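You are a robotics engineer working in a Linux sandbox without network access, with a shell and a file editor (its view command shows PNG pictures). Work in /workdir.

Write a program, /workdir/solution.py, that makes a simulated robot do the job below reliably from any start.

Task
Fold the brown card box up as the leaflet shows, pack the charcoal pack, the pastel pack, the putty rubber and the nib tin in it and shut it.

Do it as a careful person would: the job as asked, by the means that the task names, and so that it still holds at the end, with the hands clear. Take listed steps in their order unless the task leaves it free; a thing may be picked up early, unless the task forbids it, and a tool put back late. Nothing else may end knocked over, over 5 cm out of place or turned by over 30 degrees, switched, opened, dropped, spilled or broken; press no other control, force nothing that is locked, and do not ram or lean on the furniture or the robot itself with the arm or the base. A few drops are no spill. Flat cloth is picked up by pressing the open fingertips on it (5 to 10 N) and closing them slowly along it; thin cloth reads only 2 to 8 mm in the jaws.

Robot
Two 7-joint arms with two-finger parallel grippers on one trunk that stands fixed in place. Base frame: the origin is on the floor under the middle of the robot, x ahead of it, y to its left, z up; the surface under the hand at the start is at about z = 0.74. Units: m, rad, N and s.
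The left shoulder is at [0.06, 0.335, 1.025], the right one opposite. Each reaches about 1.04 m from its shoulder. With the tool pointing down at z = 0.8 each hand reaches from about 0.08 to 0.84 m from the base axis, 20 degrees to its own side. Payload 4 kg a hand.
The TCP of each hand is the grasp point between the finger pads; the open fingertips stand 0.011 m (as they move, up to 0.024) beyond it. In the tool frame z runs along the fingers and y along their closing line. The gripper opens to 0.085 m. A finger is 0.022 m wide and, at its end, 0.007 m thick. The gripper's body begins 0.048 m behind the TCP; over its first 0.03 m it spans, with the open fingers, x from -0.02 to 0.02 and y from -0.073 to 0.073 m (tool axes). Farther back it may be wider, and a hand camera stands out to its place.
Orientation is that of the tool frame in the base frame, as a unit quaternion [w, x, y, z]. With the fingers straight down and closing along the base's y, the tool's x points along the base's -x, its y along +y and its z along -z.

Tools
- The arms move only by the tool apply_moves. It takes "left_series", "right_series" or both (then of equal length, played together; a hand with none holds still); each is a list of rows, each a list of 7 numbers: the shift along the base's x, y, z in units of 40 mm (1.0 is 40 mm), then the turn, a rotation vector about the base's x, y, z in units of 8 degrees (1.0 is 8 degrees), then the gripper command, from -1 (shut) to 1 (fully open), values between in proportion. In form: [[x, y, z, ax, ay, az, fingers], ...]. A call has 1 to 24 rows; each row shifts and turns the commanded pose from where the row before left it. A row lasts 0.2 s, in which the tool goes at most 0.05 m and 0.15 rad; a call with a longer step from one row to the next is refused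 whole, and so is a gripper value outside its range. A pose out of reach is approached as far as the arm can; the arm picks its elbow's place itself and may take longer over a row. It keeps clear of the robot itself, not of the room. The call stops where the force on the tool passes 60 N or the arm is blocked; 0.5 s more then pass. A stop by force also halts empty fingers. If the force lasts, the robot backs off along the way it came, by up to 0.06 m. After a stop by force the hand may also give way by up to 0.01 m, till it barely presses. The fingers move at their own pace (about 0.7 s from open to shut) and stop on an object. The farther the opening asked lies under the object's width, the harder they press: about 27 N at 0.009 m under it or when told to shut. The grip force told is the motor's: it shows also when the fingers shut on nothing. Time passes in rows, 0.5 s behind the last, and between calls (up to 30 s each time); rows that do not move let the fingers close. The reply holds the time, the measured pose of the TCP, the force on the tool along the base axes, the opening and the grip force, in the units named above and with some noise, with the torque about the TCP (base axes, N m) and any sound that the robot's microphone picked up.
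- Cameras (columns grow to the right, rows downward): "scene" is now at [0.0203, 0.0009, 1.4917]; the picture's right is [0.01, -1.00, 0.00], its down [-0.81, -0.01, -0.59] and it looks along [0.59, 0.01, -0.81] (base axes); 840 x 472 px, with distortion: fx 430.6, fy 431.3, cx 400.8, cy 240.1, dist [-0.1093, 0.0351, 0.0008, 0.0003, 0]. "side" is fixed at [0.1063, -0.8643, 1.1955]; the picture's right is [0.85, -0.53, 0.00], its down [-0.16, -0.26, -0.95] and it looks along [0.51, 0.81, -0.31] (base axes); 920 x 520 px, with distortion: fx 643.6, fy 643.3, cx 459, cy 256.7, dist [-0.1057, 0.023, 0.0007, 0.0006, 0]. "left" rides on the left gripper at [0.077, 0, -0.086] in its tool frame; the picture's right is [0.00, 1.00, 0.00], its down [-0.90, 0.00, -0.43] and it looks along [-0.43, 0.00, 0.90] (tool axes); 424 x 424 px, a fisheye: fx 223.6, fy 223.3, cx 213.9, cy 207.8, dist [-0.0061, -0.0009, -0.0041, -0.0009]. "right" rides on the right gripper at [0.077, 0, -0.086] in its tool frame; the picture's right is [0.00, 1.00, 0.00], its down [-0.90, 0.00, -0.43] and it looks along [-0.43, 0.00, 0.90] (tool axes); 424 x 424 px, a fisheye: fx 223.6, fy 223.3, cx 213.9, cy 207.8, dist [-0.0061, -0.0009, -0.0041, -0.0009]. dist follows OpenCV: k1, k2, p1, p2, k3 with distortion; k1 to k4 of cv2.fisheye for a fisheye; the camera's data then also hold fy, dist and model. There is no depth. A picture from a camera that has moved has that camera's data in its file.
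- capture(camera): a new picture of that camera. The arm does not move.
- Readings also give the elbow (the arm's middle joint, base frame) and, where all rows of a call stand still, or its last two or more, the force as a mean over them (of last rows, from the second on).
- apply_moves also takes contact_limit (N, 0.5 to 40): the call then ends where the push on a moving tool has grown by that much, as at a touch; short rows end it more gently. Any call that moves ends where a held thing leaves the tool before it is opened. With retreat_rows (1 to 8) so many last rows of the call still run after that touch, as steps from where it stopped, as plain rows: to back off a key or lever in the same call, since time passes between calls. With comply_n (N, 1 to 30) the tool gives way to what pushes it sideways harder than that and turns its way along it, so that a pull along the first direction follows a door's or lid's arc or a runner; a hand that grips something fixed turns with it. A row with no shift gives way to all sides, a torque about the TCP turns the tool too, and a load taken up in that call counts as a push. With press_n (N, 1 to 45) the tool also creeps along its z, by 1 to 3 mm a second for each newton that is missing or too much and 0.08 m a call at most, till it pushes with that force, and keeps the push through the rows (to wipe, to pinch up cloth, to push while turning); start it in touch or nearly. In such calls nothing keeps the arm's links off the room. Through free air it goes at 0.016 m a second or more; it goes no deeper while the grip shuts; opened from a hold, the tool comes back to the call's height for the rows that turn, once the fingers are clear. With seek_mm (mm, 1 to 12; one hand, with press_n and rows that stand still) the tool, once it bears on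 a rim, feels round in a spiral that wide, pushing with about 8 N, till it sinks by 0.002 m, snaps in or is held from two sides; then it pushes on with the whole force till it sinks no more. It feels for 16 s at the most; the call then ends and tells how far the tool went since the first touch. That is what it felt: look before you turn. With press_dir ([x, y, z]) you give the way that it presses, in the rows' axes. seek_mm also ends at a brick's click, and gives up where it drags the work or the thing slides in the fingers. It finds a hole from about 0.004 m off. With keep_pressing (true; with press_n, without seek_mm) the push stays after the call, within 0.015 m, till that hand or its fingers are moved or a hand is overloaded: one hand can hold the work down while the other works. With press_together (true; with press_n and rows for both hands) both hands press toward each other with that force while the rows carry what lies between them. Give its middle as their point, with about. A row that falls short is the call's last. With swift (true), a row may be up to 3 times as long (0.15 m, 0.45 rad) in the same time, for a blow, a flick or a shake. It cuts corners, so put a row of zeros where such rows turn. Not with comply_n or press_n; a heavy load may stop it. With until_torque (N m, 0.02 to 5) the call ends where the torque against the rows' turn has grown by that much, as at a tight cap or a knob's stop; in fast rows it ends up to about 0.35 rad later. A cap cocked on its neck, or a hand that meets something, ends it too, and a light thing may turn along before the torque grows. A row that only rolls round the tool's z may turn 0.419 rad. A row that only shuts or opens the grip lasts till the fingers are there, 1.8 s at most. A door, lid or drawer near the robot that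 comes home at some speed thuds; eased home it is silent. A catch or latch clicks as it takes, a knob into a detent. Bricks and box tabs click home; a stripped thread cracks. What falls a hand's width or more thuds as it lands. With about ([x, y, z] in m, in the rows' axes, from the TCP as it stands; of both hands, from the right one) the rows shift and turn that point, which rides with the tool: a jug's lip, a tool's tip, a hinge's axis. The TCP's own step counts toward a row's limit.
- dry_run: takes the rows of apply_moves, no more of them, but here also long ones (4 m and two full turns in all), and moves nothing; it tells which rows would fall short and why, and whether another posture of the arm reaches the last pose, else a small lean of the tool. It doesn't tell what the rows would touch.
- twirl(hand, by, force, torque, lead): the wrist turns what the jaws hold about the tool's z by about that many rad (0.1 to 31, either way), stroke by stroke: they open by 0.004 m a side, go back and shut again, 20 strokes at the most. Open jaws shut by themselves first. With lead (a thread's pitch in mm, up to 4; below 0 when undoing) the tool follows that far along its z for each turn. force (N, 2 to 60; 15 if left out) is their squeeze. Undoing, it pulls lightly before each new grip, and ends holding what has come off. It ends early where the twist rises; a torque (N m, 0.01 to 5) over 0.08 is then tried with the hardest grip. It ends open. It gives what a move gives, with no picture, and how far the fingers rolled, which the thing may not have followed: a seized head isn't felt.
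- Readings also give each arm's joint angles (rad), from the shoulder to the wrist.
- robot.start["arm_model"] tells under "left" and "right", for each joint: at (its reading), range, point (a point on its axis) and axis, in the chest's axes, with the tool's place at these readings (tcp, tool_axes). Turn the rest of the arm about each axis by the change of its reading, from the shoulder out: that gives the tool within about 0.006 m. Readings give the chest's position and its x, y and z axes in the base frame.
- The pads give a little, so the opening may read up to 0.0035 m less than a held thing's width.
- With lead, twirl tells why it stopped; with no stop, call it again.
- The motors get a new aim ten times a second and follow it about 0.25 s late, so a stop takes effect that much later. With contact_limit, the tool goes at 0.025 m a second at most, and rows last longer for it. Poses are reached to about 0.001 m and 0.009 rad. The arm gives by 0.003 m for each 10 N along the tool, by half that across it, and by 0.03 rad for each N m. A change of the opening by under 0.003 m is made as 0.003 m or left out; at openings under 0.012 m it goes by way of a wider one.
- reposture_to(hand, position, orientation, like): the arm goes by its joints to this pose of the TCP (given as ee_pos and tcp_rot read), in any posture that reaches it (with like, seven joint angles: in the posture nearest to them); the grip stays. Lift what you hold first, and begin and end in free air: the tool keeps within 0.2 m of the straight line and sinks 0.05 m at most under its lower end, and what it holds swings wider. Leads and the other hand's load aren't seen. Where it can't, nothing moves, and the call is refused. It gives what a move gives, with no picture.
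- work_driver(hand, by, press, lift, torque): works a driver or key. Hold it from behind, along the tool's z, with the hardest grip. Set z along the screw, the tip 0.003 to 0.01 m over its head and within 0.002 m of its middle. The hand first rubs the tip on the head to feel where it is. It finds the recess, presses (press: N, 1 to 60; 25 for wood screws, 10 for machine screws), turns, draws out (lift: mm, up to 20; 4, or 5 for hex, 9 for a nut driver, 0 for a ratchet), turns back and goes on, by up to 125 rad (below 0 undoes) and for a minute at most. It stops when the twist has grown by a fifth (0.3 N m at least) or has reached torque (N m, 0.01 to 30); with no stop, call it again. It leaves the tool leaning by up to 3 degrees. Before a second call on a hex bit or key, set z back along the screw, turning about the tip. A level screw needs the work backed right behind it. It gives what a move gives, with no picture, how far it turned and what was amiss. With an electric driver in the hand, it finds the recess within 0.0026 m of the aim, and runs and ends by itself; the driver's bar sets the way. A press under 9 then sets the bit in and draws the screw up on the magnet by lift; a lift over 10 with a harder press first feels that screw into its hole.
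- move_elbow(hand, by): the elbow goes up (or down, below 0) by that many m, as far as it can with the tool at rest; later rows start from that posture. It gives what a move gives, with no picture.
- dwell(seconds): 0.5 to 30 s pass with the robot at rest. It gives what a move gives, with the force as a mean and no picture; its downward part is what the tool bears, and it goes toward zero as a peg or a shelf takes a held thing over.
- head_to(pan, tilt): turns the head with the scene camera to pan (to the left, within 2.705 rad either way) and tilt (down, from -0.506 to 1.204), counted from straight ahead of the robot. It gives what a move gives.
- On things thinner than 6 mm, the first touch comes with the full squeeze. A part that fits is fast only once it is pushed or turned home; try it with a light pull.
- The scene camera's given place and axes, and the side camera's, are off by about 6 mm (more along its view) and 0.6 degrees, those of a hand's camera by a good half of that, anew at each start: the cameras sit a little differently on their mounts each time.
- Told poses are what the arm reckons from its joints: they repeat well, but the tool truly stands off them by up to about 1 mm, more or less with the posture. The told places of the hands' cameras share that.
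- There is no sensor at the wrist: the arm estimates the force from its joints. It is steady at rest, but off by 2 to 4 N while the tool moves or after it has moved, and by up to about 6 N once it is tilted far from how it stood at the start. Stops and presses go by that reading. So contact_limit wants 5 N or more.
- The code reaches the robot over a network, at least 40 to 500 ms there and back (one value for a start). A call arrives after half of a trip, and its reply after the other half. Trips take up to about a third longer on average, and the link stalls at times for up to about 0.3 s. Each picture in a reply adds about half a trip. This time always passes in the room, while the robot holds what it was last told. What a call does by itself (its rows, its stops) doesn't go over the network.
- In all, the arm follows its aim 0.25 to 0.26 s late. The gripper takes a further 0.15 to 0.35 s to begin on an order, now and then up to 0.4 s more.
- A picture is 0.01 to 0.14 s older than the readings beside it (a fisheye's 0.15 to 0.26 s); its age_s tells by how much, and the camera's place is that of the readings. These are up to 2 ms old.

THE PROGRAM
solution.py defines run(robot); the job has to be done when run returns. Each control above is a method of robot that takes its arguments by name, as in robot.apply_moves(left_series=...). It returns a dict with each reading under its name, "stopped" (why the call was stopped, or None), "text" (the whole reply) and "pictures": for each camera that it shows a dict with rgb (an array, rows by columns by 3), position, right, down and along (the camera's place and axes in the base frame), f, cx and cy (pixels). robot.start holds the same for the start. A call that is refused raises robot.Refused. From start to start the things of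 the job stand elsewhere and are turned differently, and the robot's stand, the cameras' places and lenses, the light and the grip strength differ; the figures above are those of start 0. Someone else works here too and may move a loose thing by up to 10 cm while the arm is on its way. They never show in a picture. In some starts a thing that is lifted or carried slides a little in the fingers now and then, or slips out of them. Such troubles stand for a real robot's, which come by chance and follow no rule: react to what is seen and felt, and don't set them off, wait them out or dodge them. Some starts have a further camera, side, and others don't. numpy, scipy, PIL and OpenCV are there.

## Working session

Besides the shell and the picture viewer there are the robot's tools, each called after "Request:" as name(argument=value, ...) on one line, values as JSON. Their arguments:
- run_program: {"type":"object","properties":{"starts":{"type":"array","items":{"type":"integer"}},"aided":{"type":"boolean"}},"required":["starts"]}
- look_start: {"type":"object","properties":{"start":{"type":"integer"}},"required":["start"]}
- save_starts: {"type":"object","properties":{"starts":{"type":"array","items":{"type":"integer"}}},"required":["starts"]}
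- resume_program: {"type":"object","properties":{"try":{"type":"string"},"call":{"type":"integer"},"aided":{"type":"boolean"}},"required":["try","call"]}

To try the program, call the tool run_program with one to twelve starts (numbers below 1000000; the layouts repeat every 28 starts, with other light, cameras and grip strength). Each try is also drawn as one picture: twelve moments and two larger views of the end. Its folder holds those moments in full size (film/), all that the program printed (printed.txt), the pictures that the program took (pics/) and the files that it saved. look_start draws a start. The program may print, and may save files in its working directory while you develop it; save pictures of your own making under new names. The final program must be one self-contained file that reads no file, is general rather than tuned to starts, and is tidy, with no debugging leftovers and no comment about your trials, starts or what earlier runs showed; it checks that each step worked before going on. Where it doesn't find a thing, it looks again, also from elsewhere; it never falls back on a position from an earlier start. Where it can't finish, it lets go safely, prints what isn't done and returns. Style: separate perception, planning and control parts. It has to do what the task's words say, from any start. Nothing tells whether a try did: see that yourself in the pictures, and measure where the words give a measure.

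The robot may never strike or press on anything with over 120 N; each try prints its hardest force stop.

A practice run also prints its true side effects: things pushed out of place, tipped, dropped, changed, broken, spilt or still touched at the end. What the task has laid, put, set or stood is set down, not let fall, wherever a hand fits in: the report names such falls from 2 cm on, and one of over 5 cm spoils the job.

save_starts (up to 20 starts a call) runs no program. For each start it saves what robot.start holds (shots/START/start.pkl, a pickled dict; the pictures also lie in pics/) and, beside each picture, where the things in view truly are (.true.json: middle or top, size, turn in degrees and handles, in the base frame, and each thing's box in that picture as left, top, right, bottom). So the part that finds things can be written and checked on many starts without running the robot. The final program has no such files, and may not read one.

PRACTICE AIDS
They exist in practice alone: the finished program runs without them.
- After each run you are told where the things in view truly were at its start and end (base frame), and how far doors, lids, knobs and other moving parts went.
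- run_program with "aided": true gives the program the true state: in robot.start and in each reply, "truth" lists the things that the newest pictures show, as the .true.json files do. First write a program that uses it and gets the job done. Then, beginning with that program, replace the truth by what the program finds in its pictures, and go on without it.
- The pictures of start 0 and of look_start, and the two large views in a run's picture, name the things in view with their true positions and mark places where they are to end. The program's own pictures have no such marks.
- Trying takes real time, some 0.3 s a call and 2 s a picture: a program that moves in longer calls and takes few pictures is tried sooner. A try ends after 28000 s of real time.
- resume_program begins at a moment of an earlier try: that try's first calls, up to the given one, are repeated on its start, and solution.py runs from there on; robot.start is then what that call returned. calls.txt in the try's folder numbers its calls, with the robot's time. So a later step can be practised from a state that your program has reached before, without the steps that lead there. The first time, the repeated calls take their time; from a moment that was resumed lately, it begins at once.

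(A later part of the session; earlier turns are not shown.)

```bash
cd /workdir; sed -n 360,425p src/3_planning.py; cat src/5_job.py
```

```text
    """A good is packed flat and held by its sides, or on a long side if it can only be held by its faces."""
    if lie.is_flat():
        return grasp.span < good.width + 15
    return grasp.span == good.height and not good.round and lie.top < WALL + CARD


def lifting(grasp, lie):
    """Close on the good, with no card along with it, and lift it over the box's walls."""
    if grasp.foot > lie.top - 6:
        raise Trouble("the fingers did not get down beside it")
    z = min(grasp.foot + GRASP_HEIGHT, lie.top - 6)
    return [Stroke({"right": [grasp.pose(z, grasp.play)]}),
            Stroke({"right": [grasp.pose(z, SQUEEZE)]}, still=4, grips=grasp.span + 0.8 * CARD),
            Stroke({"right": grasp.carried(grasp.place)[:1]}, step=15, holds=True)]


def releasing(grasp, z):
    return [Stroke({"right": [grasp.pose(z, LOOSE)]}, still=3),
            Stroke({"right": [grasp.pose(HOVERING, LOOSE)]}, step=20)]


def packing_poses():
    """The poses over the seats, to plan where the box is packed."""
    return [Stroke({"right": [Grasp(Place(*good.seat, -90), good.width).pose(z, 0)
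                              for good in GOODS.values() for z in (CARD, HOVERING)]})]


def shutting(back_wall):
    """Shut the lid, starting with the back wall at this angle.

    The right hand keeps the box from sliding while the left swings the lid over.
    The left then spans the lid's hinge as a backstop while the right tucks the flap in
    and presses the lid home.
    """
    def front(y, z, lean):
        return aim((0, y, z), 50, (0, 1), (0, -lean), corner=11)

    def rear(y, z, lean, width=0):
        return aim((0, y, z), width, (1, 0), (0, lean), finger=(0, -1))

    def raising(angle, out=9, lower=20):
        return rear(HALF_DEPTH + 190 * cos(angle) + out, 190 * sin(angle) - lower, 15)

    def lid_spot(angle, reach):
        return np.array([HALF_DEPTH - reach * sin(angle), WALL + CARD / 2 + reach * cos(angle)])

    def on_lid(angle, reach, lean, width=0, back=0):
        surface = lid_spot(angle, reach) + heading(angle) * CARD / 2
        return rear(*(surface + heading(-lean) * back), lean, width)

    def on_flap(angle, fold, off=0):
        outward = heading(angle + fold)
        spot = lid_spot(angle, LID) + heading(angle + fold + 90) * 21 + outward * (CARD / 2 + off)
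        return front(*spot, 20)

    swing = [raising(a) for a in np.linspace(back_wall, 90, 8)]
    swing += [on_lid(a, reach, lean, back=6) for a, reach, lean in (
        (10, 120, 25), (20, 120, 25), (30, 115, 28), (40, 110, 28), (50, 100, 28), (58, 85, 28))]
    return [
        Stroke({"right": [front(-105, 110, 38)]}, fly=True),
        Stroke({"right": [front(-92, 42, 38), front(-79, 42, 38)]}, guard=True),
        Stroke({"left": [raising(back_wall, 45, -60)]}, fly=True),
        Stroke({"left": [raising(back_wall, 45)]}, guard=True),
        Stroke({"left": swing[:11]}, step=20, limit=8),
        Stroke({"left": swing[11:12]}, limit=8),
        Stroke({"left": swing[12:]}, limit=8),
# ---------------------------------------------------------------------------
# The job
# ---------------------------------------------------------------------------

ATTEMPTS = 6


class Job:
    """The leaflet's steps in their order; each is checked, and repeated until it holds."""

    def __init__(self, robot):
        self.arms = Arms(robot)
        self.eyes = Eyes(self.arms)
        self.box = self.site = self.station = None
        self.lies = {}
        self.last_spots = {}
        self.upset = set()
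        self.stowed = {}

    def angle(self, hinge):
        return self.box.angles[hinge]

    def look(self, *hinges):
        self.box, self.site = self.eyes.look(self.box, hinges)

    def work(self, routine):
        """Play a routine on the box; each hand checks the box's place before it goes down."""
        for index in range(len(routine)):
            stroke, *later = placed(routine[index:], self.box.place)
            self.arms.play(stroke, later)
            if stroke.fly:
                self.box = self.eyes.glance(next(iter(stroke.ways)), self.box)

    def achieve(self, goal, done, action, *hinges):
        """Act and look until the goal is seen to hold; a box that has strayed is first slid back."""
        for _ in range(ATTEMPTS):
            if done():
                return
            try:
                if self.station and apart(self.box.place, self.station) > 40:
                    self.slide()
                else:
                    action()
            except Trouble as trouble:
                print(f"Trying to {goal}: {trouble}.")
            self.arms.let_go()
            self.look(*hinges)
        if not done():
            raise Trouble(f"could not {goal}")

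    def slide(self):
        """Take the box by a wall, set it upright if it is tipped and slide it to its station."""
        upright = self.box._replace(tipped=False)
        path = slide_path(self.site, upright, self.station)
        grip = min(grips_for(self.box), key=lambda grip: self.arms.kinematics["left"].posture(
            [grip(22, 0).at(place) for place in path])[1])
        self.work((righting(self.angle("back wall")) if self.box.tipped else pinching(grip)) + sliding(grip, path))
        self.box = upright._replace(place=self.station)

    def make_room(self, routine, usual, turns, *hinges):
        """Bring the box to a station where the routine has room."""
        self.station = best_place(self.site, self.box._replace(tipped=False), routine, usual, turns)
        self.achieve("slide the box", lambda: apart(self.box.place, self.station) < 12 and not self.box.tipped,
                     self.slide, *hinges)

    def raise_side(self, side, hand, hold, **options):
        name = f"{side} side"
        self.work(hold + creasing(hand, name, 150, start=self.angle(name), **options))
        self.box = self.box.folded({name: 86, f"{side} back ear": -11, f"{side} front ear": -11})

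    def raise_side_at_station(self, side):
        self.raise_side(side, side, side_hold(side, 32), camera=-SIGN[side])

    def raise_sides(self):
        hinges = [f"{side} side" for side in HANDS]

        def lying():
            return [side for side in HANDS if self.angle(f"{side} side") < 75]

        def raise_first():
            *stance, options = best_stance(self.site, self.box)
            self.raise_side(*stance, **options)

        self.achieve("raise a side", lambda: len(lying()) < 2, raise_first, *hinges)
        self.make_room(side_poses(), Place(455, 205, -90), (0, -10, 10, 20), *hinges)
        self.achieve("raise both sides", lambda: not lying(), lambda: self.raise_side_at_station(lying()[0]), *hinges)

    def fold_ears(self):
        def open_ends(side):
            return [end for end, name in ((1, "back"), (-1, "front")) if self.angle(f"{side} {name} ear") < 84]

        def unfinished():
            return [side for side in HANDS if open_ends(side) or self.angle(f"{side} side") < 80]

        def fold():
            side = unfinished()[0]
            if self.angle(f"{side} side") < 75 and len(open_ends(side)) == 2:
                self.raise_side_at_station(side)
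            else:
                self.work(side_hold(side, 15, 40) + ear_folding(side, open_ends(side)))
                self.box = self.box.folded({f"{side} back ear": 94, f"{side} front ear": 94})

        self.achieve("fold the four ears in", lambda: not unfinished(), fold,
                     *(f"{side} {part}" for part in ("side", "back ear", "front ear") for side in HANDS))

    def lock_front(self):
        def fold():
            self.work(front_folding(self.box))
            self.arms.heard = ""
            for depth in (0, 2, 4, 6, 8):
                if self.arms.heard.count("click") < 2 and self.arms.force("left")[2] < 48:
                    self.work(tab_pressing(depth))
            self.work(front_leaving())

        self.make_room(front_folding(self.box), Place(420, 250, -10), (0, 10, 20, -15, -30))
        self.achieve("lock the front wall", lambda: self.angle("front wall") > 82, fold, "front wall", "inner wall")

    def fold_back_wall(self):
        tipping = back_hold() + tray_tipping()
        creases = [stroke for name in LID_CREASES for stroke in lid_creasing(name)]
        self.make_room(tipping + creases, Place(400, 210, -90), (0, -10, 10, 20))
        self.achieve("fold the back wall", lambda: self.angle("back wall") > 25, lambda: self.work(tipping),
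                     "back wall")

    def fold_lid_flaps(self):
        for name, least in (("lid flap", 42), ("left lid wing", 87), ("right lid wing", 87)):
            self.achieve(f"fold the {name} in", lambda: self.angle(name) > least,
                         lambda: self.work(lid_creasing(name, self.angle(name))), name)

    def pick(self, good, first, neighbours):
        """Take up a good, correcting the first grasp by a look from above it; returns the grasp."""
        lie = self.lies[good]
        self.arms.fly("right", [first.pose(HOVERING, WIDE), *first.carried(seat_of(good, self.box))])
        loose = self.eyes.below_hand(set(GOODS.values()) - set(neighbours), self.site, lie.place)
        place = loose.pop(good, None)
        if good not in self.upset:
            if not place or dist(place[:2], lie.place[:2]) > 40:
                self.upset.add(good)
                raise Trouble("it does not lie as it was seen")
            lie = good.flat_at(place)
        grasp = best_grasp(self.site, self.box, good, lie, {**loose, **neighbours})
        way = grasp._replace(place=first.place).toward(grasp.place, HOVERING, WIDE)
        self.arms.move({"right": way + [grasp.pose(max(lie.top, WALL) + 8, grasp.play)]}, step=25)
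        grasp = grasp._replace(foot=self.arms.feel("right", grasp.pose(-12, grasp.play)))
        for stroke in lifting(grasp, lie):
            self.arms.play(stroke)
        self.stowed.pop(good, None)
        return grasp

    def carry(self, grasp, goal):
        self.arms.play(Stroke({"right": grasp.carried(goal)}, step=25, still=2, holds=True))
        return grasp._replace(place=goal)

    def set_down(self, good, grasp, highest=np.inf):
        """Lower the good until it stands, with the fingertips below `highest`, and let go."""
        height = self.arms.feel("right", grasp.pose(-5, SQUEEZE), holding=True)
        if height > highest:
            raise Trouble("something is in its way")
        self.last_spots[good] = grasp.place[:2]
        for stroke in releasing(grasp, height):
            self.arms.play(stroke)

    def lay_aside(self, good, grasp):
        """Lay the held good flat on a free part of the table."""
        rest = best_rest(self.site, self.box, self.lies[good], grasp)
        self.carry(grasp, rest.place)
        self.set_down(good, self.carry(rest, rest.place))

    def put_in(self, good, grasp):
        """Set the held good on its seat; if that cannot be, it is laid aside."""
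        try:
            grasp = self.carry(grasp, seat_of(good, self.box))
            self.box = self.eyes.glance("right", self.box)
            grasp = self.carry(grasp, seat_of(good, self.box))
            self.set_down(good, grasp, grasp.foot + 28)
        except Trouble as trouble:
            if not isinstance(trouble, Slip) and self.arms.holds("right"):
                self.lay_aside(good, grasp)
            raise
        self.stowed[good] = grasp.place
        self.upset.discard(good)

    def stow(self, good):
        lie = self.lies[good]
        neighbours = {other: place for other, place in self.stowed.items() if other != good}
        grasp = best_grasp(self.site, self.box, good, lie, neighbours)
        if lies_clear(good, lie, self.box):
            # It fell into the box: it is set down anew, but may stay if the fingers find no room.
            self.stowed[good] = lie.place
            if grasp.room < 0:
                return
        try:
            grasp = self.pick(good, grasp, neighbours)
            (self.put_in if fits_as_it_lies(good, lie, grasp) else self.lay_aside)(good, grasp)
        except Trouble as trouble:
            hand = self.arms.measured("right")
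            if isinstance(trouble, Slip) or self.arms.holds("right"):
                self.upset.add(good)
                self.last_spots[good] = hand.pos[:2]
            if self.arms.holds("right"):
                self.arms.feel("right", self.arms.aim["right"].moved(UP * -hand.pos[2]))
            raise

    def packed(self, name):
        good = GOODS[name]
        lie = self.lies[good] = self.eyes.find(good, self.site, self.last_spots.get(good), good in self.upset)
        if lie is None:
            if good in self.stowed:
                return True
            raise Trouble(f"the {name} was not found")
        self.last_spots[good] = lie.place[:2]
        return good in self.stowed and lies_clear(good, lie, self.box)

    def pack(self):
        routine = packing_poses() + shutting(self.angle("back wall"))
        self.make_room(routine, Place(410, 180, 0), (0, -10, 10), "back wall")
        for name in [*GOODS] * 2:
            self.achieve(f"pack the {name}", lambda: self.packed(name), lambda: self.stow(GOODS[name]),
                         "back wall")

    def shut(self):
        def close():
            self.work(lid_pressing() if self.angle("lid") > 75 else shutting(self.angle("back wall")))

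        self.achieve("shut the lid", lambda: self.angle("back wall") + self.angle("lid") > 174, close,
                     "back wall", "lid")

    def survey(self):
        self.box, self.site = self.eyes.survey()

    def steps(self):
        return [("find the blank", self.survey),
                ("raise the sides", self.raise_sides),
                ("fold the ears in", self.fold_ears),
                ("lock the front wall", self.lock_front),
                ("fold the back wall", self.fold_back_wall),
                ("fold the lid's flap and wings", self.fold_lid_flaps),
                ("pack the goods", self.pack),
                ("shut the lid", self.shut)]


def run(robot):
    job = Job(robot)
    remaining = job.steps()
    try:
        while remaining:
            remaining[0][1]()
            remaining.pop(0)
        print("The box is folded, packed and shut.")
    except Exception as error:
        print(f"Stopped: {error}. Not done: {', '.join(name for name, _ in remaining)}.")
    job.arms.let_go()
```

```bash
cd /workdir; cat src/4_control.py; cat build.py
```

```text
# ---------------------------------------------------------------------------
# Control
# ---------------------------------------------------------------------------

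PARKING = {"left": np.array([400.0, 410, 250]), "right": np.array([390.0, -340, 250])}


class Arms:
    """Plays routines on the two arms and keeps track of their commanded poses."""

    def __init__(self, robot):
        self.robot = robot
        self.reading = dict(robot.start)
        self.kinematics = {hand: Kinematics(robot.start, hand) for hand in HANDS}
        self.rest = {hand: self.kinematics[hand].posture([Aim(PARKING[hand], turning((0, 180, 0)), 0)])[0]
                     for hand in HANDS}
        self.aim = {hand: self.measured(hand) for hand in HANDS}
        self.parked = set()
        self.pressing = set()
        self.heard = ""

    def measured(self, hand):
        rot = Rotation.from_quat(np.roll(self.reading[f"{hand}_tcp_rot"], -1)).as_matrix()
        return Aim(np.array(self.reading[f"{hand}_ee_pos"]) * 1000 - TABLE, rot,
                   min(self.reading[f"{hand}_width"] * 1000, FULL_WIDTH))

    def force(self, hand):
        return np.array(self.reading[f"{hand}_contact_force"])

    def call(self, control, **arguments):
        try:
            reply = getattr(self.robot, control)(**arguments)
        except self.robot.Refused as refusal:
            raise Trouble(f"{control} was refused: {refusal}") from refusal
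        self.reading.update(reply)
        self.heard += str(reply.get("heard") or "")
        if reply.get("stopped"):
            for hand in HANDS:
                self.resync(hand)
        return reply

    def resync(self, hand):
        self.aim[hand] = self.measured(hand)._replace(width=self.aim[hand].width)

    def rows_toward(self, targets, step):
        """Rows that take the hands to their targets together."""
        legs = {}
        for hand, target in targets.items():
            now = self.aim[hand]
            legs[hand] = (target.pos - now.pos, Rotation.from_matrix(target.rot @ now.rot.T).as_rotvec(),
                          target.width - now.width)
        count = max(max(np.linalg.norm(shift) / step, np.linalg.norm(turn) / min(0.13, 0.005 * step + 0.02),
                        abs(opening) / 10) for shift, turn, opening in legs.values())
        count = max(1, int(np.ceil(count - 1e-6)))
        return {hand: [[*(shift / count / 40), *(np.degrees(turn) / count / 8),
                        (self.aim[hand].width + opening * row / count) / FULL_WIDTH * 2 - 1]
                       for row in range(1, count + 1)]
                for hand, (shift, turn, opening) in legs.items()}

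    def move(self, ways, step=45, still=0, holding=False, **options):
        """Take the hands through their aims.

        The robot also stops where open fingers come off card; unless `holding`, the move then goes on.
        """
        rows, waypoint = {hand: [] for hand in ways}, []
        for index, targets in enumerate(zip(*ways.values())):
            for hand, leg in self.rows_toward(dict(zip(ways, targets)), step).items():
                rows[hand] += leg
            waypoint += [index] * len(leg)
            self.aim.update(zip(ways, targets))
        for hand in ways:
            rows[hand] += [[0] * 6 + rows[hand][-1][6:]] * still
        waypoint += waypoint[-1:] * still
        self.parked -= set(ways)
        self.pressing -= set(ways)
        for first in range(0, len(waypoint), 24):
            series = {f"{hand}_series": np.array(rows[hand][first:first + 24], float).round(6).tolist()
                      for hand in ways}
            stopped = self.call("apply_moves", **series, **options)["stopped"]
            if not stopped:
                continue
            if "held thing" in stopped and holding:
                raise Slip
            if "held thing" not in stopped or options:
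                raise Trouble(stopped)
            row = int("".join(filter(str.isdigit, stopped.split("row")[1].split()[0])))
            done = waypoint[min(first + row, len(waypoint)) - 1]
            return self.move({hand: aims[done:] for hand, aims in ways.items()}, step, still)

    def press(self, hand, force):
        self.move({hand: [self.aim[hand]]}, still=4, press_n=force, press_dir=[0, 0, -1],
                  keep_pressing=True, comply_n=2)
        self.resync(hand)
        self.pressing.add(hand)
        if self.force(hand)[2] < force / 2:
            raise Trouble(f"the {hand} hand found nothing to press on")

    def feel(self, hand, target, holding=False):
        """Go slowly toward the target until the hand touches something; the height of the fingertips there."""
        try:
            self.move({hand: [target]}, step=2.5, holding=holding, contact_limit=7)
        except Slip:
            raise
        except Trouble:
            pos, rot, width = self.measured(hand)
            return (pos + rot[:, 2] * finger_length(width))[2]
        raise Trouble(f"the {hand} hand felt nothing under it")

    def holds(self, hand):
        return self.measured(hand).width > self.aim[hand].width + 1.5

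    def parking_aim(self, hand, roll, width):
        joints = np.r_[self.rest[hand][:6], roll]
        return Aim(PARKING[hand], self.kinematics[hand].forward(joints)[1], width), joints

    def overhead(self, hand, target):
        """The target raised to the parking height, or as high as the arm reaches there."""
        wrist = target.pos - target.rot[:, 2] * WRIST_BEHIND_TCP - SHOULDER[hand]
        room = np.sqrt(max((REACH[1] - 15) ** 2 - wrist[:2] @ wrist[:2], 0)) - wrist[2]
        return target.moved(UP * max(0, min(room, PARKING[hand][2] - 30 - target.pos[2])))

    def park(self, *hands):
        """Take the hands straight up and then out of the way."""
        for hand in hands:
            if hand not in self.parked:
                roll = self.reading[f"{hand}_joint angles"][6]
                parking, _ = self.parking_aim(hand, np.clip(roll, -2.6, 2.6), self.aim[hand].width)
                self.move({hand: [self.overhead(hand, self.aim[hand]), parking]})
                self.parked.add(hand)

    def fly(self, hand, aims):
        """Go by the parking place to the first aim, in a posture that suits all of them."""
        self.park(hand)
        posture, _ = self.kinematics[hand].posture(aims)
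        parking, joints = self.parking_aim(hand, posture[6], self.aim[hand].width)
        goal = dict(hand=hand, position=((parking.pos + TABLE) / 1000).tolist(), like=joints.tolist(),
                    orientation=np.roll(Rotation.from_matrix(parking.rot).as_quat(), 1).tolist())
        if all(self.call("reposture_to", **goal)["stopped"] for _ in range(3)):
            raise Trouble(f"the {hand} arm could not change its posture")
        self.aim[hand] = parking
        self.move({hand: [self.overhead(hand, aims[0]), aims[0]]}, still=1)

    def check(self, hand, limit):
        """The hand must have arrived, without being pushed harder than the limit."""
        force = np.linalg.norm(self.force(hand))
        miss = np.linalg.norm(self.measured(hand).pos - self.aim[hand].pos)
        if force > limit or miss > 6 + force:
            self.move({hand: [self.measured(hand)._replace(width=self.aim[hand].width)]})
            raise Trouble(f"the {hand} hand is {miss:.0f} mm off its aim and feels {force:.0f} N")

    def check_grip(self, hand, thickest, opening):
        """The jaws must have met something of the right size; else they go back to that opening."""
        if not self.holds(hand) or self.measured(hand).width > thickest:
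            self.move({hand: [self.aim[hand]._replace(width=opening)]}, still=2)
            raise Trouble(f"the {hand} hand closed and missed it")

    def play(self, stroke, later=()):
        """Play a stroke given in the table frame; a flight picks a posture that suits the later ones."""
        hand = next(iter(stroke.ways))
        opening = self.aim[hand].width
        if stroke.press:
            return self.press(hand, stroke.press)
        if stroke.fly:
            self.fly(hand, aims_of([stroke, *later], hand))
            if any(self.force(holder)[2] < 6 for holder in self.pressing):
                raise Trouble("the box is no longer held down")
        elif stroke.guard:
            self.move(stroke.ways, step=5, contact_limit=stroke.limit - 5)
        else:
            self.move(stroke.ways, stroke.step, stroke.still, stroke.holds)
        for hand in stroke.ways:
            self.check(hand, stroke.limit)
        if stroke.grips:
            self.check_grip(hand, stroke.grips, opening)
        if stroke.holds and not self.holds(hand):
            raise Slip
        if stroke.pause:
            self.call("dwell", seconds=stroke.pause)

    def balls(self, camera):
        """Balls that cover what this camera may see of the robot."""
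        balls = [finger_balls(self.measured(hand)) if hand == camera else
                 arm_balls(hand, self.measured(hand), np.array(self.reading[f"{hand}_elbow"]) * 1000 - TABLE)
                 for hand in HANDS]
        return np.vstack(balls) + (0, 0, 0, 5)

    def let_go(self):
        """Open what is pinched and park, the pressing hand last."""
        for hand in sorted(HANDS, key=lambda hand: hand in self.pressing) * 2:
            try:
                if hand not in self.parked and self.holds(hand):
                    width = min(self.measured(hand).width + 50, FULL_WIDTH)
                    self.move({hand: [self.aim[hand]._replace(width=width)]}, still=2)
                self.park(hand)
            except Trouble as trouble:
                print(f"Taking the {hand} hand away: {trouble}.")


class Eyes:
    """Takes the pictures and keeps the cameras' corrections."""

    def __init__(self, arms):
        self.arms = arms
        self.mounts = {camera: np.zeros(6) for camera in ("scene", *HANDS)}
        self.greys = {}

    def picture(self, camera):
        shot = self.arms.call("capture", camera=camera)["pictures"][camera]
        picture = Picture(camera, shot, self.arms.balls(camera), self.mounts[camera])
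        if camera not in self.greys:
            self.greys[camera] = table_colour(picture)
        picture.balance(self.greys[camera])
        return picture

    def view(self, hand, spot, camera=180):
        """A picture from a hand camera above the spot."""
        self.arms.park(OTHER[hand])
        self.arms.fly(hand, [viewing(hand, spot, camera)])
        picture = self.picture(hand)
        self.arms.park(hand)
        return picture

    def overview(self):
        self.arms.park(*HANDS)
        return self.picture("scene")

    def survey(self):
        """Find the flat blank, and calibrate all cameras on it."""
        self.arms.park(*HANDS)
        self.arms.call("head_to", pan=0.15, tilt=0.95)
        for _ in range(3):
            first = self.overview()
            box = search_box(first, Box(Place(500, 200, 0), FLAT))
            middle = box.place.to_table((0, 50, 0))
            pictures = [first] + [self.view(hand, middle, camera) for hand in HANDS
                                  for camera in (180, 90 * SIGN[hand], 0)]
            pictures.append(self.overview())
            box = fit_place(pictures, box, calibrate=True, reaches=(14, 10, 6, 4, 3, 2, 2))
            if borne_out(pictures, box, 0.1):
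                self.mounts = {picture.camera: picture.mount for picture in pictures}
                return box, Site(pictures[-1], box)
        raise Trouble("the flat box was not found")

    def look(self, box, hinges):
        """Find the box anew with the hands out of the way, and measure these hinges."""
        for hand in HANDS:
            scene = self.overview()
            faces = box.faces()
            middle = np.mean([faces[PANELS[name].parent].mean(0) for name in hinges or ["back wall"]], 0)
            pictures = [scene, self.view(hand, box.place.to_table(middle))]
            box = fit_box(pictures, box, hinges)
            if borne_out(pictures, box):
                return box, Site(scene, box)
            hinges = list(FLAT)
        raise Trouble("the box is no longer recognised")

    def glance(self, hand, box):
        """The box as seen from a hand that hovers over it; it has to be about where it was."""
        pictures = [self.picture("scene"), self.picture(hand)]
        seen = likeliest(pictures, [fit_place(pictures, guess) for guess in stances(box)])
        if apart(seen.place, box.place) > 15 or not borne_out(pictures, seen):
            raise Trouble("the box is not where it was")
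        return seen

    def examine(self, good, site, spot):
        """The best match of a good near the spot, seen from the head and from four sides."""
        views = (("right", (0, -170), 180), ("right", (0, 0), 180), ("right", (120, 0), 0), ("left", (0, 170), 180))
        pictures = [self.view(hand, spot + shift, camera) for hand, shift, camera in views]
        return fit_good([self.overview(), *pictures], site, good, spot)

    def find(self, good, site, last, upset):
        """How a good lies, or None. If it is `upset` or not plain to see, it is searched for from its `last` spot."""
        score, place = search_good(self.overview(), site, good, (500, 0), 480, 2.5)
        if score > 0.65 and not upset:
            return good.flat_at(place)
        first = [place[:2]] if last is None else [last, place[:2]]
        others = sorted(product((340, 520, 700), (-360, -180, 0, 180)), key=lambda spot: dist(spot, first[0]))
        matches = []
        for spot in first + others:
            matches.append(self.examine(good, site, np.array(spot)))
            if matches[-1][0] > 0.8:
                break
        score, lie = max(matches, key=lambda match: match[0])
        return lie if score > 0.7 else None

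    def below_hand(self, goods, site, middle):
        """The places of those of the goods that the hovering right hand sees."""
        picture = self.picture("right")
        matches = {good: search_good(picture, site, good, middle, 150, 1.25) for good in goods}
        return {good: place for good, (score, place) in matches.items() if score > 0.5}
"""python3 build.py [dev|lib] [from=RUN:step] [last=step] [real] [extra.py]"""
import sys,glob
args=sys.argv[1:]; opt=dict(a.split('=') for a in args if '=' in a)
parts=[open(f).read().rstrip('\n')+'\n' for f in sorted(glob.glob('/workdir/src/[0-9]_*.py'))]
if 'dev' in args:
    parts.append(open('/workdir/src/dev.py').read())
    if 'from' in opt:
        run,step=opt['from'].split(':'); raw=open(glob.glob(f'/workdir/runs/{run}*/state_{step}.pkl')[0],'rb').read()
        import pickle; print('call',pickle.loads(raw)['call'])
        parts.append(f'DEV.update(first="{step}",state="{raw.hex()}")\n')
    if 'last' in opt: parts.append(f'DEV.update(last="{opt["last"]}")\n')
    if 'real' in args: parts.append('DEV.update(truth=False)\n')
parts+=[open(f).read() for f in args if f.endswith('.py')]
open('/workdir/lib.py' if 'lib' in args else '/workdir/solution.py','w').write('\n\n'.join(parts))
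```

```bash
cd /workdir; cat src/2_perception.py
```

```text
# ---------------------------------------------------------------------------
# Perception: pictures and the table
# ---------------------------------------------------------------------------

class Picture:
    """A camera picture. `mount` corrects the camera's told pose: a shift and a turn in its own axes."""

    def __init__(self, camera, shot, robot_balls, mount):
        self.camera = camera
        self.shot = shot
        self.robot_balls = robot_balls
        self.mount = mount
        self.rgb = shot["rgb"].astype(np.float32)
        self.balance(np.ones(3))

    def balance(self, grey):
        """Scale the colours so that the table is grey; card is then what is warm."""
        self.rgb = self.rgb * (np.mean(grey) / grey).astype(np.float32)
        self.warmth = self.rgb[..., 0] - self.rgb[..., 2]
        self.light = self.rgb.mean(-1) + 10

    def pose(self, mount=None):
        mount = self.mount if mount is None else mount
        axes = np.array([self.shot[axis] for axis in ("right", "down", "along")])
        axes = turning(mount[3:]) @ Rotation.from_matrix(axes).as_matrix()
        return np.array(self.shot["position"]) * 1000 - TABLE + mount[:3] @ axes, axes

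    def project(self, points):
        origin, axes = self.pose()
        x, y, z = np.moveaxis((points - origin) @ axes.T, -1, 0)
        k = self.shot["dist"]
        if self.shot["model"] == "fisheye":
            radius = np.hypot(x, y) + 1e-9
            angle = np.arctan2(radius, z)
            scale = angle * np.polyval([*k[::-1], 1], angle ** 2) / radius
            u, v = x * scale, y * scale
        else:
            x, y = x / np.maximum(z, 1), y / np.maximum(z, 1)
            square = x * x + y * y
            scale = np.polyval([k[4], k[1], k[0], 1], square)
            u = x * scale + 2 * k[2] * x * y + k[3] * (square + 2 * x * x)
            v = y * scale + 2 * k[3] * x * y + k[2] * (square + 2 * y * y)
        return np.stack([self.shot["f"] * u + self.shot["cx"], self.shot["fy"] * v + self.shot["cy"]], -1)

    def sample(self, image, points):
        """The image's values at a two-dimensional array of points in space."""
        return cv2.remap(image, self.project(points).astype(np.float32), None, cv2.INTER_CUBIC,
                         borderMode=cv2.BORDER_REPLICATE)

    def shows(self, points):
        """Whether the points are in the picture and not behind the robot."""
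        pixels = self.project(points)
        shown = ((pixels > 4) & (pixels < np.array(self.rgb.shape[1::-1]) - 5)).all(-1)
        origin = self.pose()[0]
        centres, radii = self.robot_balls[:, :3] - origin, self.robot_balls[:, 3]
        ahead = unit(points - origin) @ centres.T
        along = np.clip(ahead, 0, np.linalg.norm(points - origin, axis=-1, keepdims=True))
        return shown & ((centres ** 2).sum(1) - (2 * ahead - along) * along > radii ** 2).all(-1)


CELL = 4.0
GRID = np.stack([*np.mgrid[60:1000:CELL, -560:720:CELL], np.zeros((235, 320))], -1)


def cells(points):
    return (points[..., :2] - GRID[0, 0, :2]) / CELL


def table_colour(picture):
    """The commonest dull colour in the middle of the table."""
    points = GRID[65:165, 60:270]
    colours = picture.sample(picture.rgb, points)[picture.shows(points)]
    colours = colours[(colours.min(1) > 50) & (colours.max(1) < 245)]
    saturation = 1 - colours.min(1) / colours.max(1)
    return np.median(colours[saturation < np.percentile(saturation, 20) + 0.08], axis=0)


def card_mask(rgb):
    red, green, blue = np.moveaxis(rgb + 1, -1, 0)
    return (red > 1.3 * blue) & (red < 3 * blue) & (red > 1.1 * green) & (green > 1.08 * blue) & (red > 45)


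def shadow_of(box, origin):
    """The cells of the table that the box hides from a camera at `origin`."""
    mask = np.zeros(GRID.shape[:2], np.uint8)
    for face in box.faces().values():
        corners = box.place.to_table(face)
        corners = origin + (corners - origin) * origin[2] / (origin[2] - corners[:, 2:])
        cv2.fillPoly(mask, [np.round(cells(corners)[:, ::-1] * 16).astype(np.int32)], 1, shift=4)
    return mask > 0


def spread(mask, distance):
    return ndimage.distance_transform_edt(~mask) * CELL <= distance


def hulls(mask, least):
    """The convex hulls of the mask's patches that have at least so many cells."""
    filled = np.zeros(mask.shape, np.uint8)
    for contour in cv2.findContours(mask.astype(np.uint8), cv2.RETR_EXTERNAL, cv2.CHAIN_APPROX_SIMPLE)[0]:
        if cv2.contourArea(contour) >= least:
            cv2.fillConvexPoly(filled, cv2.convexHull(contour), 1)
    return filled > 0


class Site:
    """What else stands on the table: low things, tall white ones and the front edge."""

    HEIGHTS = (35, 280)

    def __init__(self, picture, box):
        rgb = np.maximum(picture.sample(picture.rgb, GRID), 1)
        hidden = ~picture.shows(GRID)
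        under_box = spread(shadow_of(box, picture.pose()[0]), 12)
        slope = np.max([ndimage.gaussian_gradient_magnitude(np.log(rgb[..., c]), 1) for c in range(3)], 0)
        dull = ndimage.gaussian_filter(1 - rgb.min(-1) / rgb.max(-1), 1) < 0.2
        patches, _ = ndimage.label(ndimage.binary_opening((slope < 0.035) & dull & ~hidden))
        beside_box = patches[spread(under_box, 12) & (patches > 0)]
        table = np.isin(patches, np.flatnonzero(np.bincount(beside_box) > 15))
        table &= np.isin(patches, np.flatnonzero(np.bincount(patches.ravel()) > 1500))
        self.front = np.percentile(GRID[np.argmax(table[:, 70:270], axis=0), 0, 0], 25) - 6
        taken = ~(spread(table, 6) | under_box | hidden) & (GRID[..., 0] > self.front + 12)
        taken = ndimage.binary_opening(taken, iterations=2)
        white = taken & dull & (rgb.mean(-1) > 1.2 * np.median(rgb[table]))
        sheets, _ = ndimage.label(hulls(spread(ndimage.binary_opening(white, np.ones((3, 3))), 8), 600))
        # What stands tall hides the table far behind it.
        tall = spread(np.isin(sheets, sheets[(GRID[..., 0] > 880) & (sheets > 0)]), 4) & taken
        self.distances = [(ndimage.distance_transform_edt(~mask) - ndimage.distance_transform_edt(mask)) * CELL
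                          if mask.any() else np.full(mask.shape, 1e3) for mask in (taken, tall)]

    def clearance(self, points):
        """How far the points are from those things; below zero inside them."""
        index = np.moveaxis(cells(points), -1, 0)
        gaps = []
        for distances, height in zip(self.distances, self.HEIGHTS):
            beside = ndimage.map_coordinates(distances, index, order=1, mode="nearest")
            above = points[..., 2] - height
            gaps.append(np.where((beside > 0) & (above > 0), np.hypot(beside, above), np.maximum(beside, above)))
        return np.minimum(*gaps)


# ---------------------------------------------------------------------------
# Perception: the box
# ---------------------------------------------------------------------------

def search_box(picture, box):
    """The place where the box's outline best matches the card-coloured part of the table."""
    evidence = np.where(card_mask(picture.sample(picture.rgb, GRID)), 1.0, -1.0) * picture.shows(GRID)
    evidence = evidence.astype(np.float32)
    origin = picture.pose()[0]
    place = box.place
    for yaws in (np.arange(-180, 180, 5.0), np.arange(-6, 7, 1.5)):
        matches = []
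        anchor = np.clip(np.round(cells(np.array(place))), 50, np.array(GRID.shape[:2]) - 50).astype(int)
        x, y = GRID[tuple(anchor)][:2]
        for yaw in place.yaw + yaws:
            inside = shadow_of(box._replace(place=Place(x, y, yaw)), origin)
            template = inside - 1.0 * (ndimage.binary_dilation(inside, iterations=4) & ~inside)
            used = template != 0
            used[tuple(anchor)] = True
            rows, columns = ndimage.find_objects(used.astype(int))[0]
            scores = cv2.filter2D(evidence, -1, template[rows, columns].astype(np.float32),
                                  anchor=(int(anchor[1] - columns.start), int(anchor[0] - rows.start)),
                                  borderType=cv2.BORDER_CONSTANT)
            best = np.unravel_index(scores.argmax(), scores.shape)
            matches.append((scores[best], Place(*GRID[best][:2], wrap(yaw))))
        place = max(matches)[1]
    return box._replace(place=place)


def panel_sides(panel):
    """For each side of a panel's outline: its two ends and its outward normal."""
    for start, end in zip(panel.outline, np.roll(panel.outline, -1, 0)):
        out = unit(end - start)[::-1] * (1, -1)
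        yield start, end, out * np.sign(out @ (start - panel.outline.mean(0)))


# Each panel is where (x, y, 1) times its bounds is nowhere positive.
BOUNDS = np.array([np.resize([(*out, -out @ start) for start, _, out in panel_sides(panel)], (7, 3)).T
                   for panel in PANELS.values()])


def edge_samples():
    """Points along all panels' edges: the panel, the point, the directions along and out, and the hinge there.

    Panels and hinges are given by their index in PANELS; a cut edge has hinge 0.
    """
    samples = []
    for index, panel in enumerate(PANELS.values()):
        for start, end, out in panel_sides(panel):
            for point in np.linspace(start, end, int(np.linalg.norm(end - start) / 6) + 1)[1:-1]:
                neighbours = np.flatnonzero((np.r_[point + out / 2, 1] @ BOUNDS < 0).all(1))
                hinge = max(index, *neighbours) if len(neighbours) else 0
                samples.append((index, (*point, CARD / 2), (*unit(end - start), 0), (*out, 0), hinge))
    return [np.array(column) for column in zip(*samples)]


EDGE_PANEL, EDGE_POINT, EDGE_ALONG, EDGE_OUT, EDGE_HINGE = edge_samples()


def panel_frames(box):
    """For each panel, the rotation and shift from the flat blank to the table frame."""
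    frames = np.array(list(box.frames().values()))
    return box.place.rotation() @ frames[:, :3, :3], box.place.to_table(frames[:, :3, 3])


def on_panels(frames, panels, vectors, shifted=True):
    rotations, shifts = frames
    return np.einsum("nij,nj->ni", rotations[panels], vectors) + shifts[panels] * shifted


def card_on_rays(frames, origin, points):
    """For each panel and point, how far before the point the ray from the camera meets that panel."""
    rotations, shifts = frames
    eyes, rays = (origin - shifts)[:, None] @ rotations, (points - origin) @ rotations
    share = (CARD / 2 - eyes[..., 2]) / (rays[..., 2] + 1e-9)
    spots = eyes[..., :2] + share[..., None] * rays[..., :2]
    inside = (spots @ BOUNDS[:, :2] + BOUNDS[:, 2:] < 1).all(-1) & (share > 0)
    return np.where(inside, (1 - share) * np.linalg.norm(points - origin, axis=1), -np.inf)


class Edges:
    """The box's edges that a picture should show, and how the picture changes across them."""

    def __init__(self, picture, box):
        frames = panel_frames(box)
        origin = picture.pose()[0]
        along = on_panels(frames, EDGE_PANEL, EDGE_ALONG, False)
        across = unit(np.cross(along, on_panels(frames, EDGE_PANEL, EDGE_POINT) - origin))
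        across *= np.sign(np.sum(across * on_panels(frames, EDGE_PANEL, EDGE_OUT, False), 1))[:, None]
        local = EDGE_POINT + UP * np.sign(np.sum(across * frames[0][EDGE_PANEL, :, 2], 1))[:, None] * CARD / 2
        points = on_panels(frames, EDGE_PANEL, local)
        pixel = np.linalg.norm(points - origin, axis=1) / picture.shot["f"]
        covering = card_on_rays(frames, origin, points)
        covering[EDGE_PANEL, np.arange(len(points))] = -np.inf
        outer = card_on_rays(frames, origin, points + across * (2.5 * pixel)[:, None]).max(0) == -np.inf
        sharp = np.array([np.inf, *box.angles.values()])[EDGE_HINGE] > 60
        seen = (covering.max(0) < 3) & picture.shows(points) & (outer | sharp)
        self.picture = picture
        self.outer, self.panels, self.local, self.points = outer[seen], EDGE_PANEL[seen], local[seen], points[seen]
        self.along, self.across, self.pixel = along[seen], across[seen], pixel[seen]

    def profiles(self, image, offsets):
        """The image across each edge, at offsets in pixels, averaged a little along the edge."""
        steps = (self.across * self.pixel[:, None])[:, None] * offsets[:, None]
        return np.mean([self.picture.sample(image, (self.points + self.along * shift)[:, None] + steps)
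                        for shift in (-2, 0, 2)], axis=0)

    def support(self):
        """For each edge point, from -1 where the picture shows no such edge to 1 where it shows it well."""
        if not len(self.points):
            return np.zeros(0)
        offsets = np.arange(-3.0, 4)
        warmth, light = (self.profiles(image, offsets) for image in (self.picture.warmth, self.picture.light))
        steps = np.where(self.outer[:, None], -np.diff(warmth), abs(np.diff(light))) / light.mean(1)[:, None]
        return 2 * np.tanh(np.maximum(steps @ (0.1, 0.5, 1, 1, 0.5, 0.1), 0) / 0.25) - 1

    def sightings(self, reach):
        """The outer edge points found within `reach` pixels: panel, point and the normal of their plane of sight."""
        offsets = np.arange(-reach - 2, reach + 2.1, 0.5)
        warmth = self.profiles(self.picture.warmth, offsets)
        drop = -ndimage.gaussian_filter1d(warmth, 1.6, order=1, mode="nearest") * 2
        best = np.argmax(drop[:, 4:-4] * np.exp(-0.3 * (offsets[4:-4] / reach) ** 2), axis=1) + 4
        left, peak, right = (drop[np.arange(len(best)), best + step] for step in (-1, 0, 1))
        found = self.outer & (peak > 6) & (peak >= left) & (peak >= right)
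        offset = offsets[best] + 0.25 * (left - right) / np.minimum(left - 2 * peak + right, -1e-6)
        origin, axes = self.picture.pose()
        spots = self.points + self.across * (offset * self.pixel)[:, None]
        normals = unit(np.cross(self.along, spots - origin)) @ axes.T / self.pixel[:, None]
        return self.panels[found], self.local[found], normals[found]


def fit_place(pictures, box, calibrate=False, reaches=(6, 4, 3, 2, 2)):
    """Move the box, and perhaps the cameras on their mounts, until its outline matches the pictures."""
    cameras = sorted({picture.camera for picture in pictures}) if calibrate else []
    mounts = {picture.camera: picture.mount for picture in pictures}
    expected = np.r_[box.place, np.zeros(6 * len(cameras))]
    doubt = np.r_[50, 50, 20, [4, 4, 4, 0.4, 0.4, 0.4] * len(cameras)]
    state = expected.copy()

    def unpack(values):
        return box._replace(place=Place(*values[:3])), {**mounts, **dict(zip(cameras, values[3:].reshape(-1, 6)))}

    def misfit(values, sightings):
        trial, trial_mounts = unpack(values)
        frames = panel_frames(trial)
        parts = [np.zeros(0)]
        for picture, panels, local, normals in sightings:
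            origin, axes = picture.pose(trial_mounts[picture.camera])
            parts.append(np.sum((on_panels(frames, panels, local) - origin) @ axes.T * normals, 1))
        return np.concatenate(parts)

    for reach in reaches:
        sightings = [(picture, *edges.sightings(reach)) for picture in pictures
                     for edges in [Edges(picture, unpack(state)[0])] if edges.outer.any()]
        errors = misfit(state, sightings)
        slopes = np.column_stack([(misfit(state + nudge, sightings) - errors) / 0.01
                                  for nudge in np.eye(len(state)) * 0.01])
        change = np.zeros(len(state))
        for _ in range(8):
            weights = 1 / (1 + ((errors + slopes @ change) / (reach / 4)) ** 2)
            change = np.linalg.solve(slopes.T * weights @ slopes + np.diag(doubt ** -2.0),
                                     (expected - state) / doubt ** 2 - slopes.T * weights @ errors)
        state += change
        for picture in pictures:
            picture.mount = unpack(state)[1][picture.camera]
    return unpack(state)[0]


def support(pictures, box):
    return np.concatenate([Edges(picture, box).support() for picture in pictures])


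def likeliest(pictures, boxes):
    return max(boxes, key=lambda box: support(pictures, box).sum())


def borne_out(pictures, box, least=0.0):
    votes = support(pictures, box)
    return len(votes) > 40 and votes.mean() > least


def fit_hinges(pictures, box, hinges, offsets):
    for name in hinges:
        angles = box.angles[name] + offsets
        box = likeliest(pictures, [box.folded({name: angle}) for angle in angles if -18 < angle < 125])
    return box


def stances(box):
    """With its back wall creased and its lid open, the box rests on its floor or on its lid."""
    either = box.angles["back wall"] > 10 and box.angles["lid"] < 20
    return [box._replace(tipped=tipped) for tipped in (False, True)[:1 + either]]


# Hinges that move together are also fitted from the states in which they tend to rest.
RESTING = {
    "front wall": [{"front wall": 46, "wall top": 7, "inner wall": 31},
                   {"front wall": 52, "wall top": 25, "inner wall": 65},
                   {"front wall": 90, "wall top": 82, "inner wall": 98}],
    "back wall": [{"back wall": 33, "lid": 0}],
    "lid": [{"back wall": 48, "lid": 44}, {"back wall": 87, "lid": 92, "lid flap": 87}],
}


def fit_box(pictures, box, hinges):
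    """The state of the box that best explains the pictures, the first of which is from the head."""
    def refined(trial, span):
        trial = fit_hinges(pictures, fit_place(pictures, trial), hinges, np.arange(-span, span + 1, 3))
        return fit_hinges(pictures, fit_place(pictures, trial), hinges, np.arange(-8, 9))

    states = [(box, 141)] + [(box.folded(angles), 12) for name in hinges for angles in RESTING.get(name, ())]
    guesses = [(guess, span) for state, span in states for guess in stances(state)]
    fits = [refined(guess, span) for guess, span in guesses]
    if not borne_out(pictures, likeliest(pictures, fits), 0.3):
        fits += [refined(search_box(pictures[0], guess), span) for guess, span in guesses]
    return likeliest(pictures, fits)


# ---------------------------------------------------------------------------
# Perception: the goods
# ---------------------------------------------------------------------------

class Patch:
    """A square of a picture as it falls on a level plane: its edges and its colours."""

    def __init__(self, picture, site, middle, span, cell, height):
        steps = np.arange(-span, span + cell, cell)
        self.points = np.stack([*np.meshgrid(middle[0] + steps, middle[1] + steps, indexing="ij"),
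                                np.full((len(steps),) * 2, height)], -1)
        self.cell = cell
        self.origin = picture.pose()[0]
        self.rgb = np.maximum(picture.sample(picture.rgb, self.points), 1)
        self.shown = (picture.shows(self.points) & (self.points[..., 0] > site.front)
                      & (site.clearance(self.points + UP * 60) > 0))
        slopes = sum(part * ndimage.gaussian_filter(np.log(self.rgb + 15), (1, 1, 0), order=order)
                     for part, order in ((1, (1, 0, 0)), (1j, (0, 1, 0))))
        # Squaring doubles an edge's direction, so dark-to-light and light-to-dark count alike.
        self.edges = (slopes ** 2).sum(-1) / ((abs(slopes) ** 2).sum(-1) + 3 * 0.025 ** 2) * self.shown

    def coloured(self, colour):
        """Where the patch has this colour; brightness is judged against its median."""
        red, green, blue = np.moveaxis(self.rgb, -1, 0)
        light = self.rgb.mean(-1) / np.median(self.rgb.mean(-1))
        dull = self.rgb.min(-1) > 0.65 * self.rgb.max(-1) - 8
        return self.shown & {"black": dull & (light < 0.6),
                             "red": red > 1.55 * np.maximum(green, blue),
                             "blue": (blue > 1.35 * red) & (blue > 1.1 * green),
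                             "cream": dull & (light > 1.05),
                             "metal": dull & (light > 0.6)}[colour]

    def silhouette_scores(self, colour, solids):
        """For solids given by their corners, how well their silhouettes match the edges and that colour mask."""
        rays = solids - self.origin
        corner = self.points[0, 0] - self.origin
        spots = (rays[..., :2] * corner[2] / rays[..., 2:] - corner[:2]) / self.cell
        outline = np.take_along_axis(spots @ (1, 1j), (spots @ heading(np.arange(0, 361, 15))).argmax(1), 1)
        sides = np.diff(outline)
        rim = outline[:, :-1, None] + sides[..., None] * np.linspace(0.1, 0.9, 5)
        middle = outline.mean(1)[:, None, None]
        weights = abs(sides) / abs(sides).sum(1, keepdims=True)

        def along(image, places):
            rows, columns = (np.clip(np.round(part), 0, len(image) - 1).astype(int)
                             for part in (places.real, places.imag))
            return image[rows, columns].mean(-1) * weights

        edged = -(along(self.edges, rim) * np.exp(-2j * np.angle(sides))).real.sum(1)
        filled = along(colour, middle + 0.8 * (rim - middle)).sum(1)
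        return edged * np.minimum(filled / 0.4, 1) + 0.4 * filled


def search_good(picture, site, good, middle, span, cell):
    """The best match of a flat good's colour, outline and lettering within `span` of `middle`: (score, place)."""
    patch = Patch(picture, site, middle, span, cell, good.height + 6.0)
    colour = patch.coloured(good.colour)
    green = np.log(patch.rgb[..., 1] + 15)
    marks = abs(green - ndimage.median_filter(green, int(6 / cell) * 2 + 1)) > 0.1

    def matched(image, template):
        return cv2.filter2D(image.astype(np.float32), -1, template.astype(np.float32),
                            borderType=cv2.BORDER_CONSTANT)

    half = int((good.length / 2 + 20) / cell)
    offsets = np.stack([*np.mgrid[-half:half + 1, -half:half + 1], np.zeros((2 * half + 1,) * 2)], -1) * cell
    matches = []
    for yaw in (0,) if good.round else range(0, 180, int(4 * cell)):
        distance = good.distance(Place(0, 0, yaw), offsets)
        normal = np.gradient(distance, axis=0) + 1j * np.gradient(distance, axis=1)
        outline = np.exp(-(distance / (cell + 0.5)) ** 2) * normal ** 2
        outline /= abs(outline).sum()
        inside, ring = distance < -1, (distance > 3) & (distance < 14)
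        filled = matched(colour, inside / inside.sum())
        scores = matched(patch.edges.real, outline.real) + matched(patch.edges.imag, outline.imag)
        lettering = matched(marks, (distance < -7) / (distance < -7).sum())
        scores *= np.minimum(filled / 0.4, 1)
        scores += 0.4 * (filled - matched(colour, ring / ring.sum()) * (not good.round))
        scores *= np.clip(lettering / 0.2, 0.3, 1)
        best = np.unravel_index(scores.argmax(), scores.shape)
        matches.append((float(scores[best]), Place(*patch.points[best][:2], yaw)))
    return max(matches)


def fit_good(pictures, site, good, middle):
    """The best match of a good that may lie any way near `middle`, seen from several sides: (score, lie).

    A trial is a row of x, y, the height of the good's lowest corner and three Euler angles.
    """
    patches = [Patch(picture, site, middle, 190, 1.5, 20.0) for picture in pictures]
    colours = [patch.coloured("metal" if good.round else good.colour) for patch in patches]
    chance = np.random.default_rng(0)

    def solids(trials):
        rots = Rotation.from_euler("ZYX", trials[:, 3:], degrees=True).as_matrix()
        corners = good.corners() @ rots.transpose(0, 2, 1)
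        return corners + (trials[:, :3] - UP * corners[..., 2:].min(1))[:, None], rots

    def scores(trials):
        corners, _ = solids(trials)
        return np.mean([patch.silhouette_scores(colour, corners) for patch, colour in zip(patches, colours)], 0)

    trials = chance.uniform((-100, -100, 0, -180, -90, -90), (100, 100, 50, 180, 90, 90), (30000, 6))
    trials[:, :2] += middle
    for column, usual, share in ((2, CARD, 0.8), (4, 90, 0.5), (4, 0, 0.5), (5, 90, 0.7), (5, 0, 0.6)):
        trials[chance.random(len(trials)) < share, column] = usual
    trials = trials[np.argsort(np.concatenate([scores(part) for part in np.split(trials, 10)]))[-80:]]
    for noise in np.geomspace(7, 0.7, 20):
        nudges = chance.normal(size=(len(trials), 25, 6)) * (chance.random((len(trials), 25, 6)) < 0.6)
        nudges[:, 0] = 0
        variants = trials[:, None] + nudges * (1, 1, 0.7, 2.5, 2.5, 2.5) * noise
        variants[..., 2] = np.maximum(variants[..., 2], 0)
        matches = scores(variants.reshape(-1, 6)).reshape(len(trials), -1)
        trials = variants[np.arange(len(trials)), matches.argmax(1)]
    corners, rot = (part[matches.max(1).argmax()] for part in solids(trials))
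    (x, y), (length, width), yaw = cv2.minAreaRect(corners[:, :2].astype(np.float32))
    return matches.max(), Lie(Place(x, y, wrap(yaw + 90 * (width > length), 180)),
                              max(length, width), min(length, width), corners[:, 2].mean(), corners[:, 2].max(),
                              rot[:, 2] * np.copysign(1, rot[2, 2]))
```

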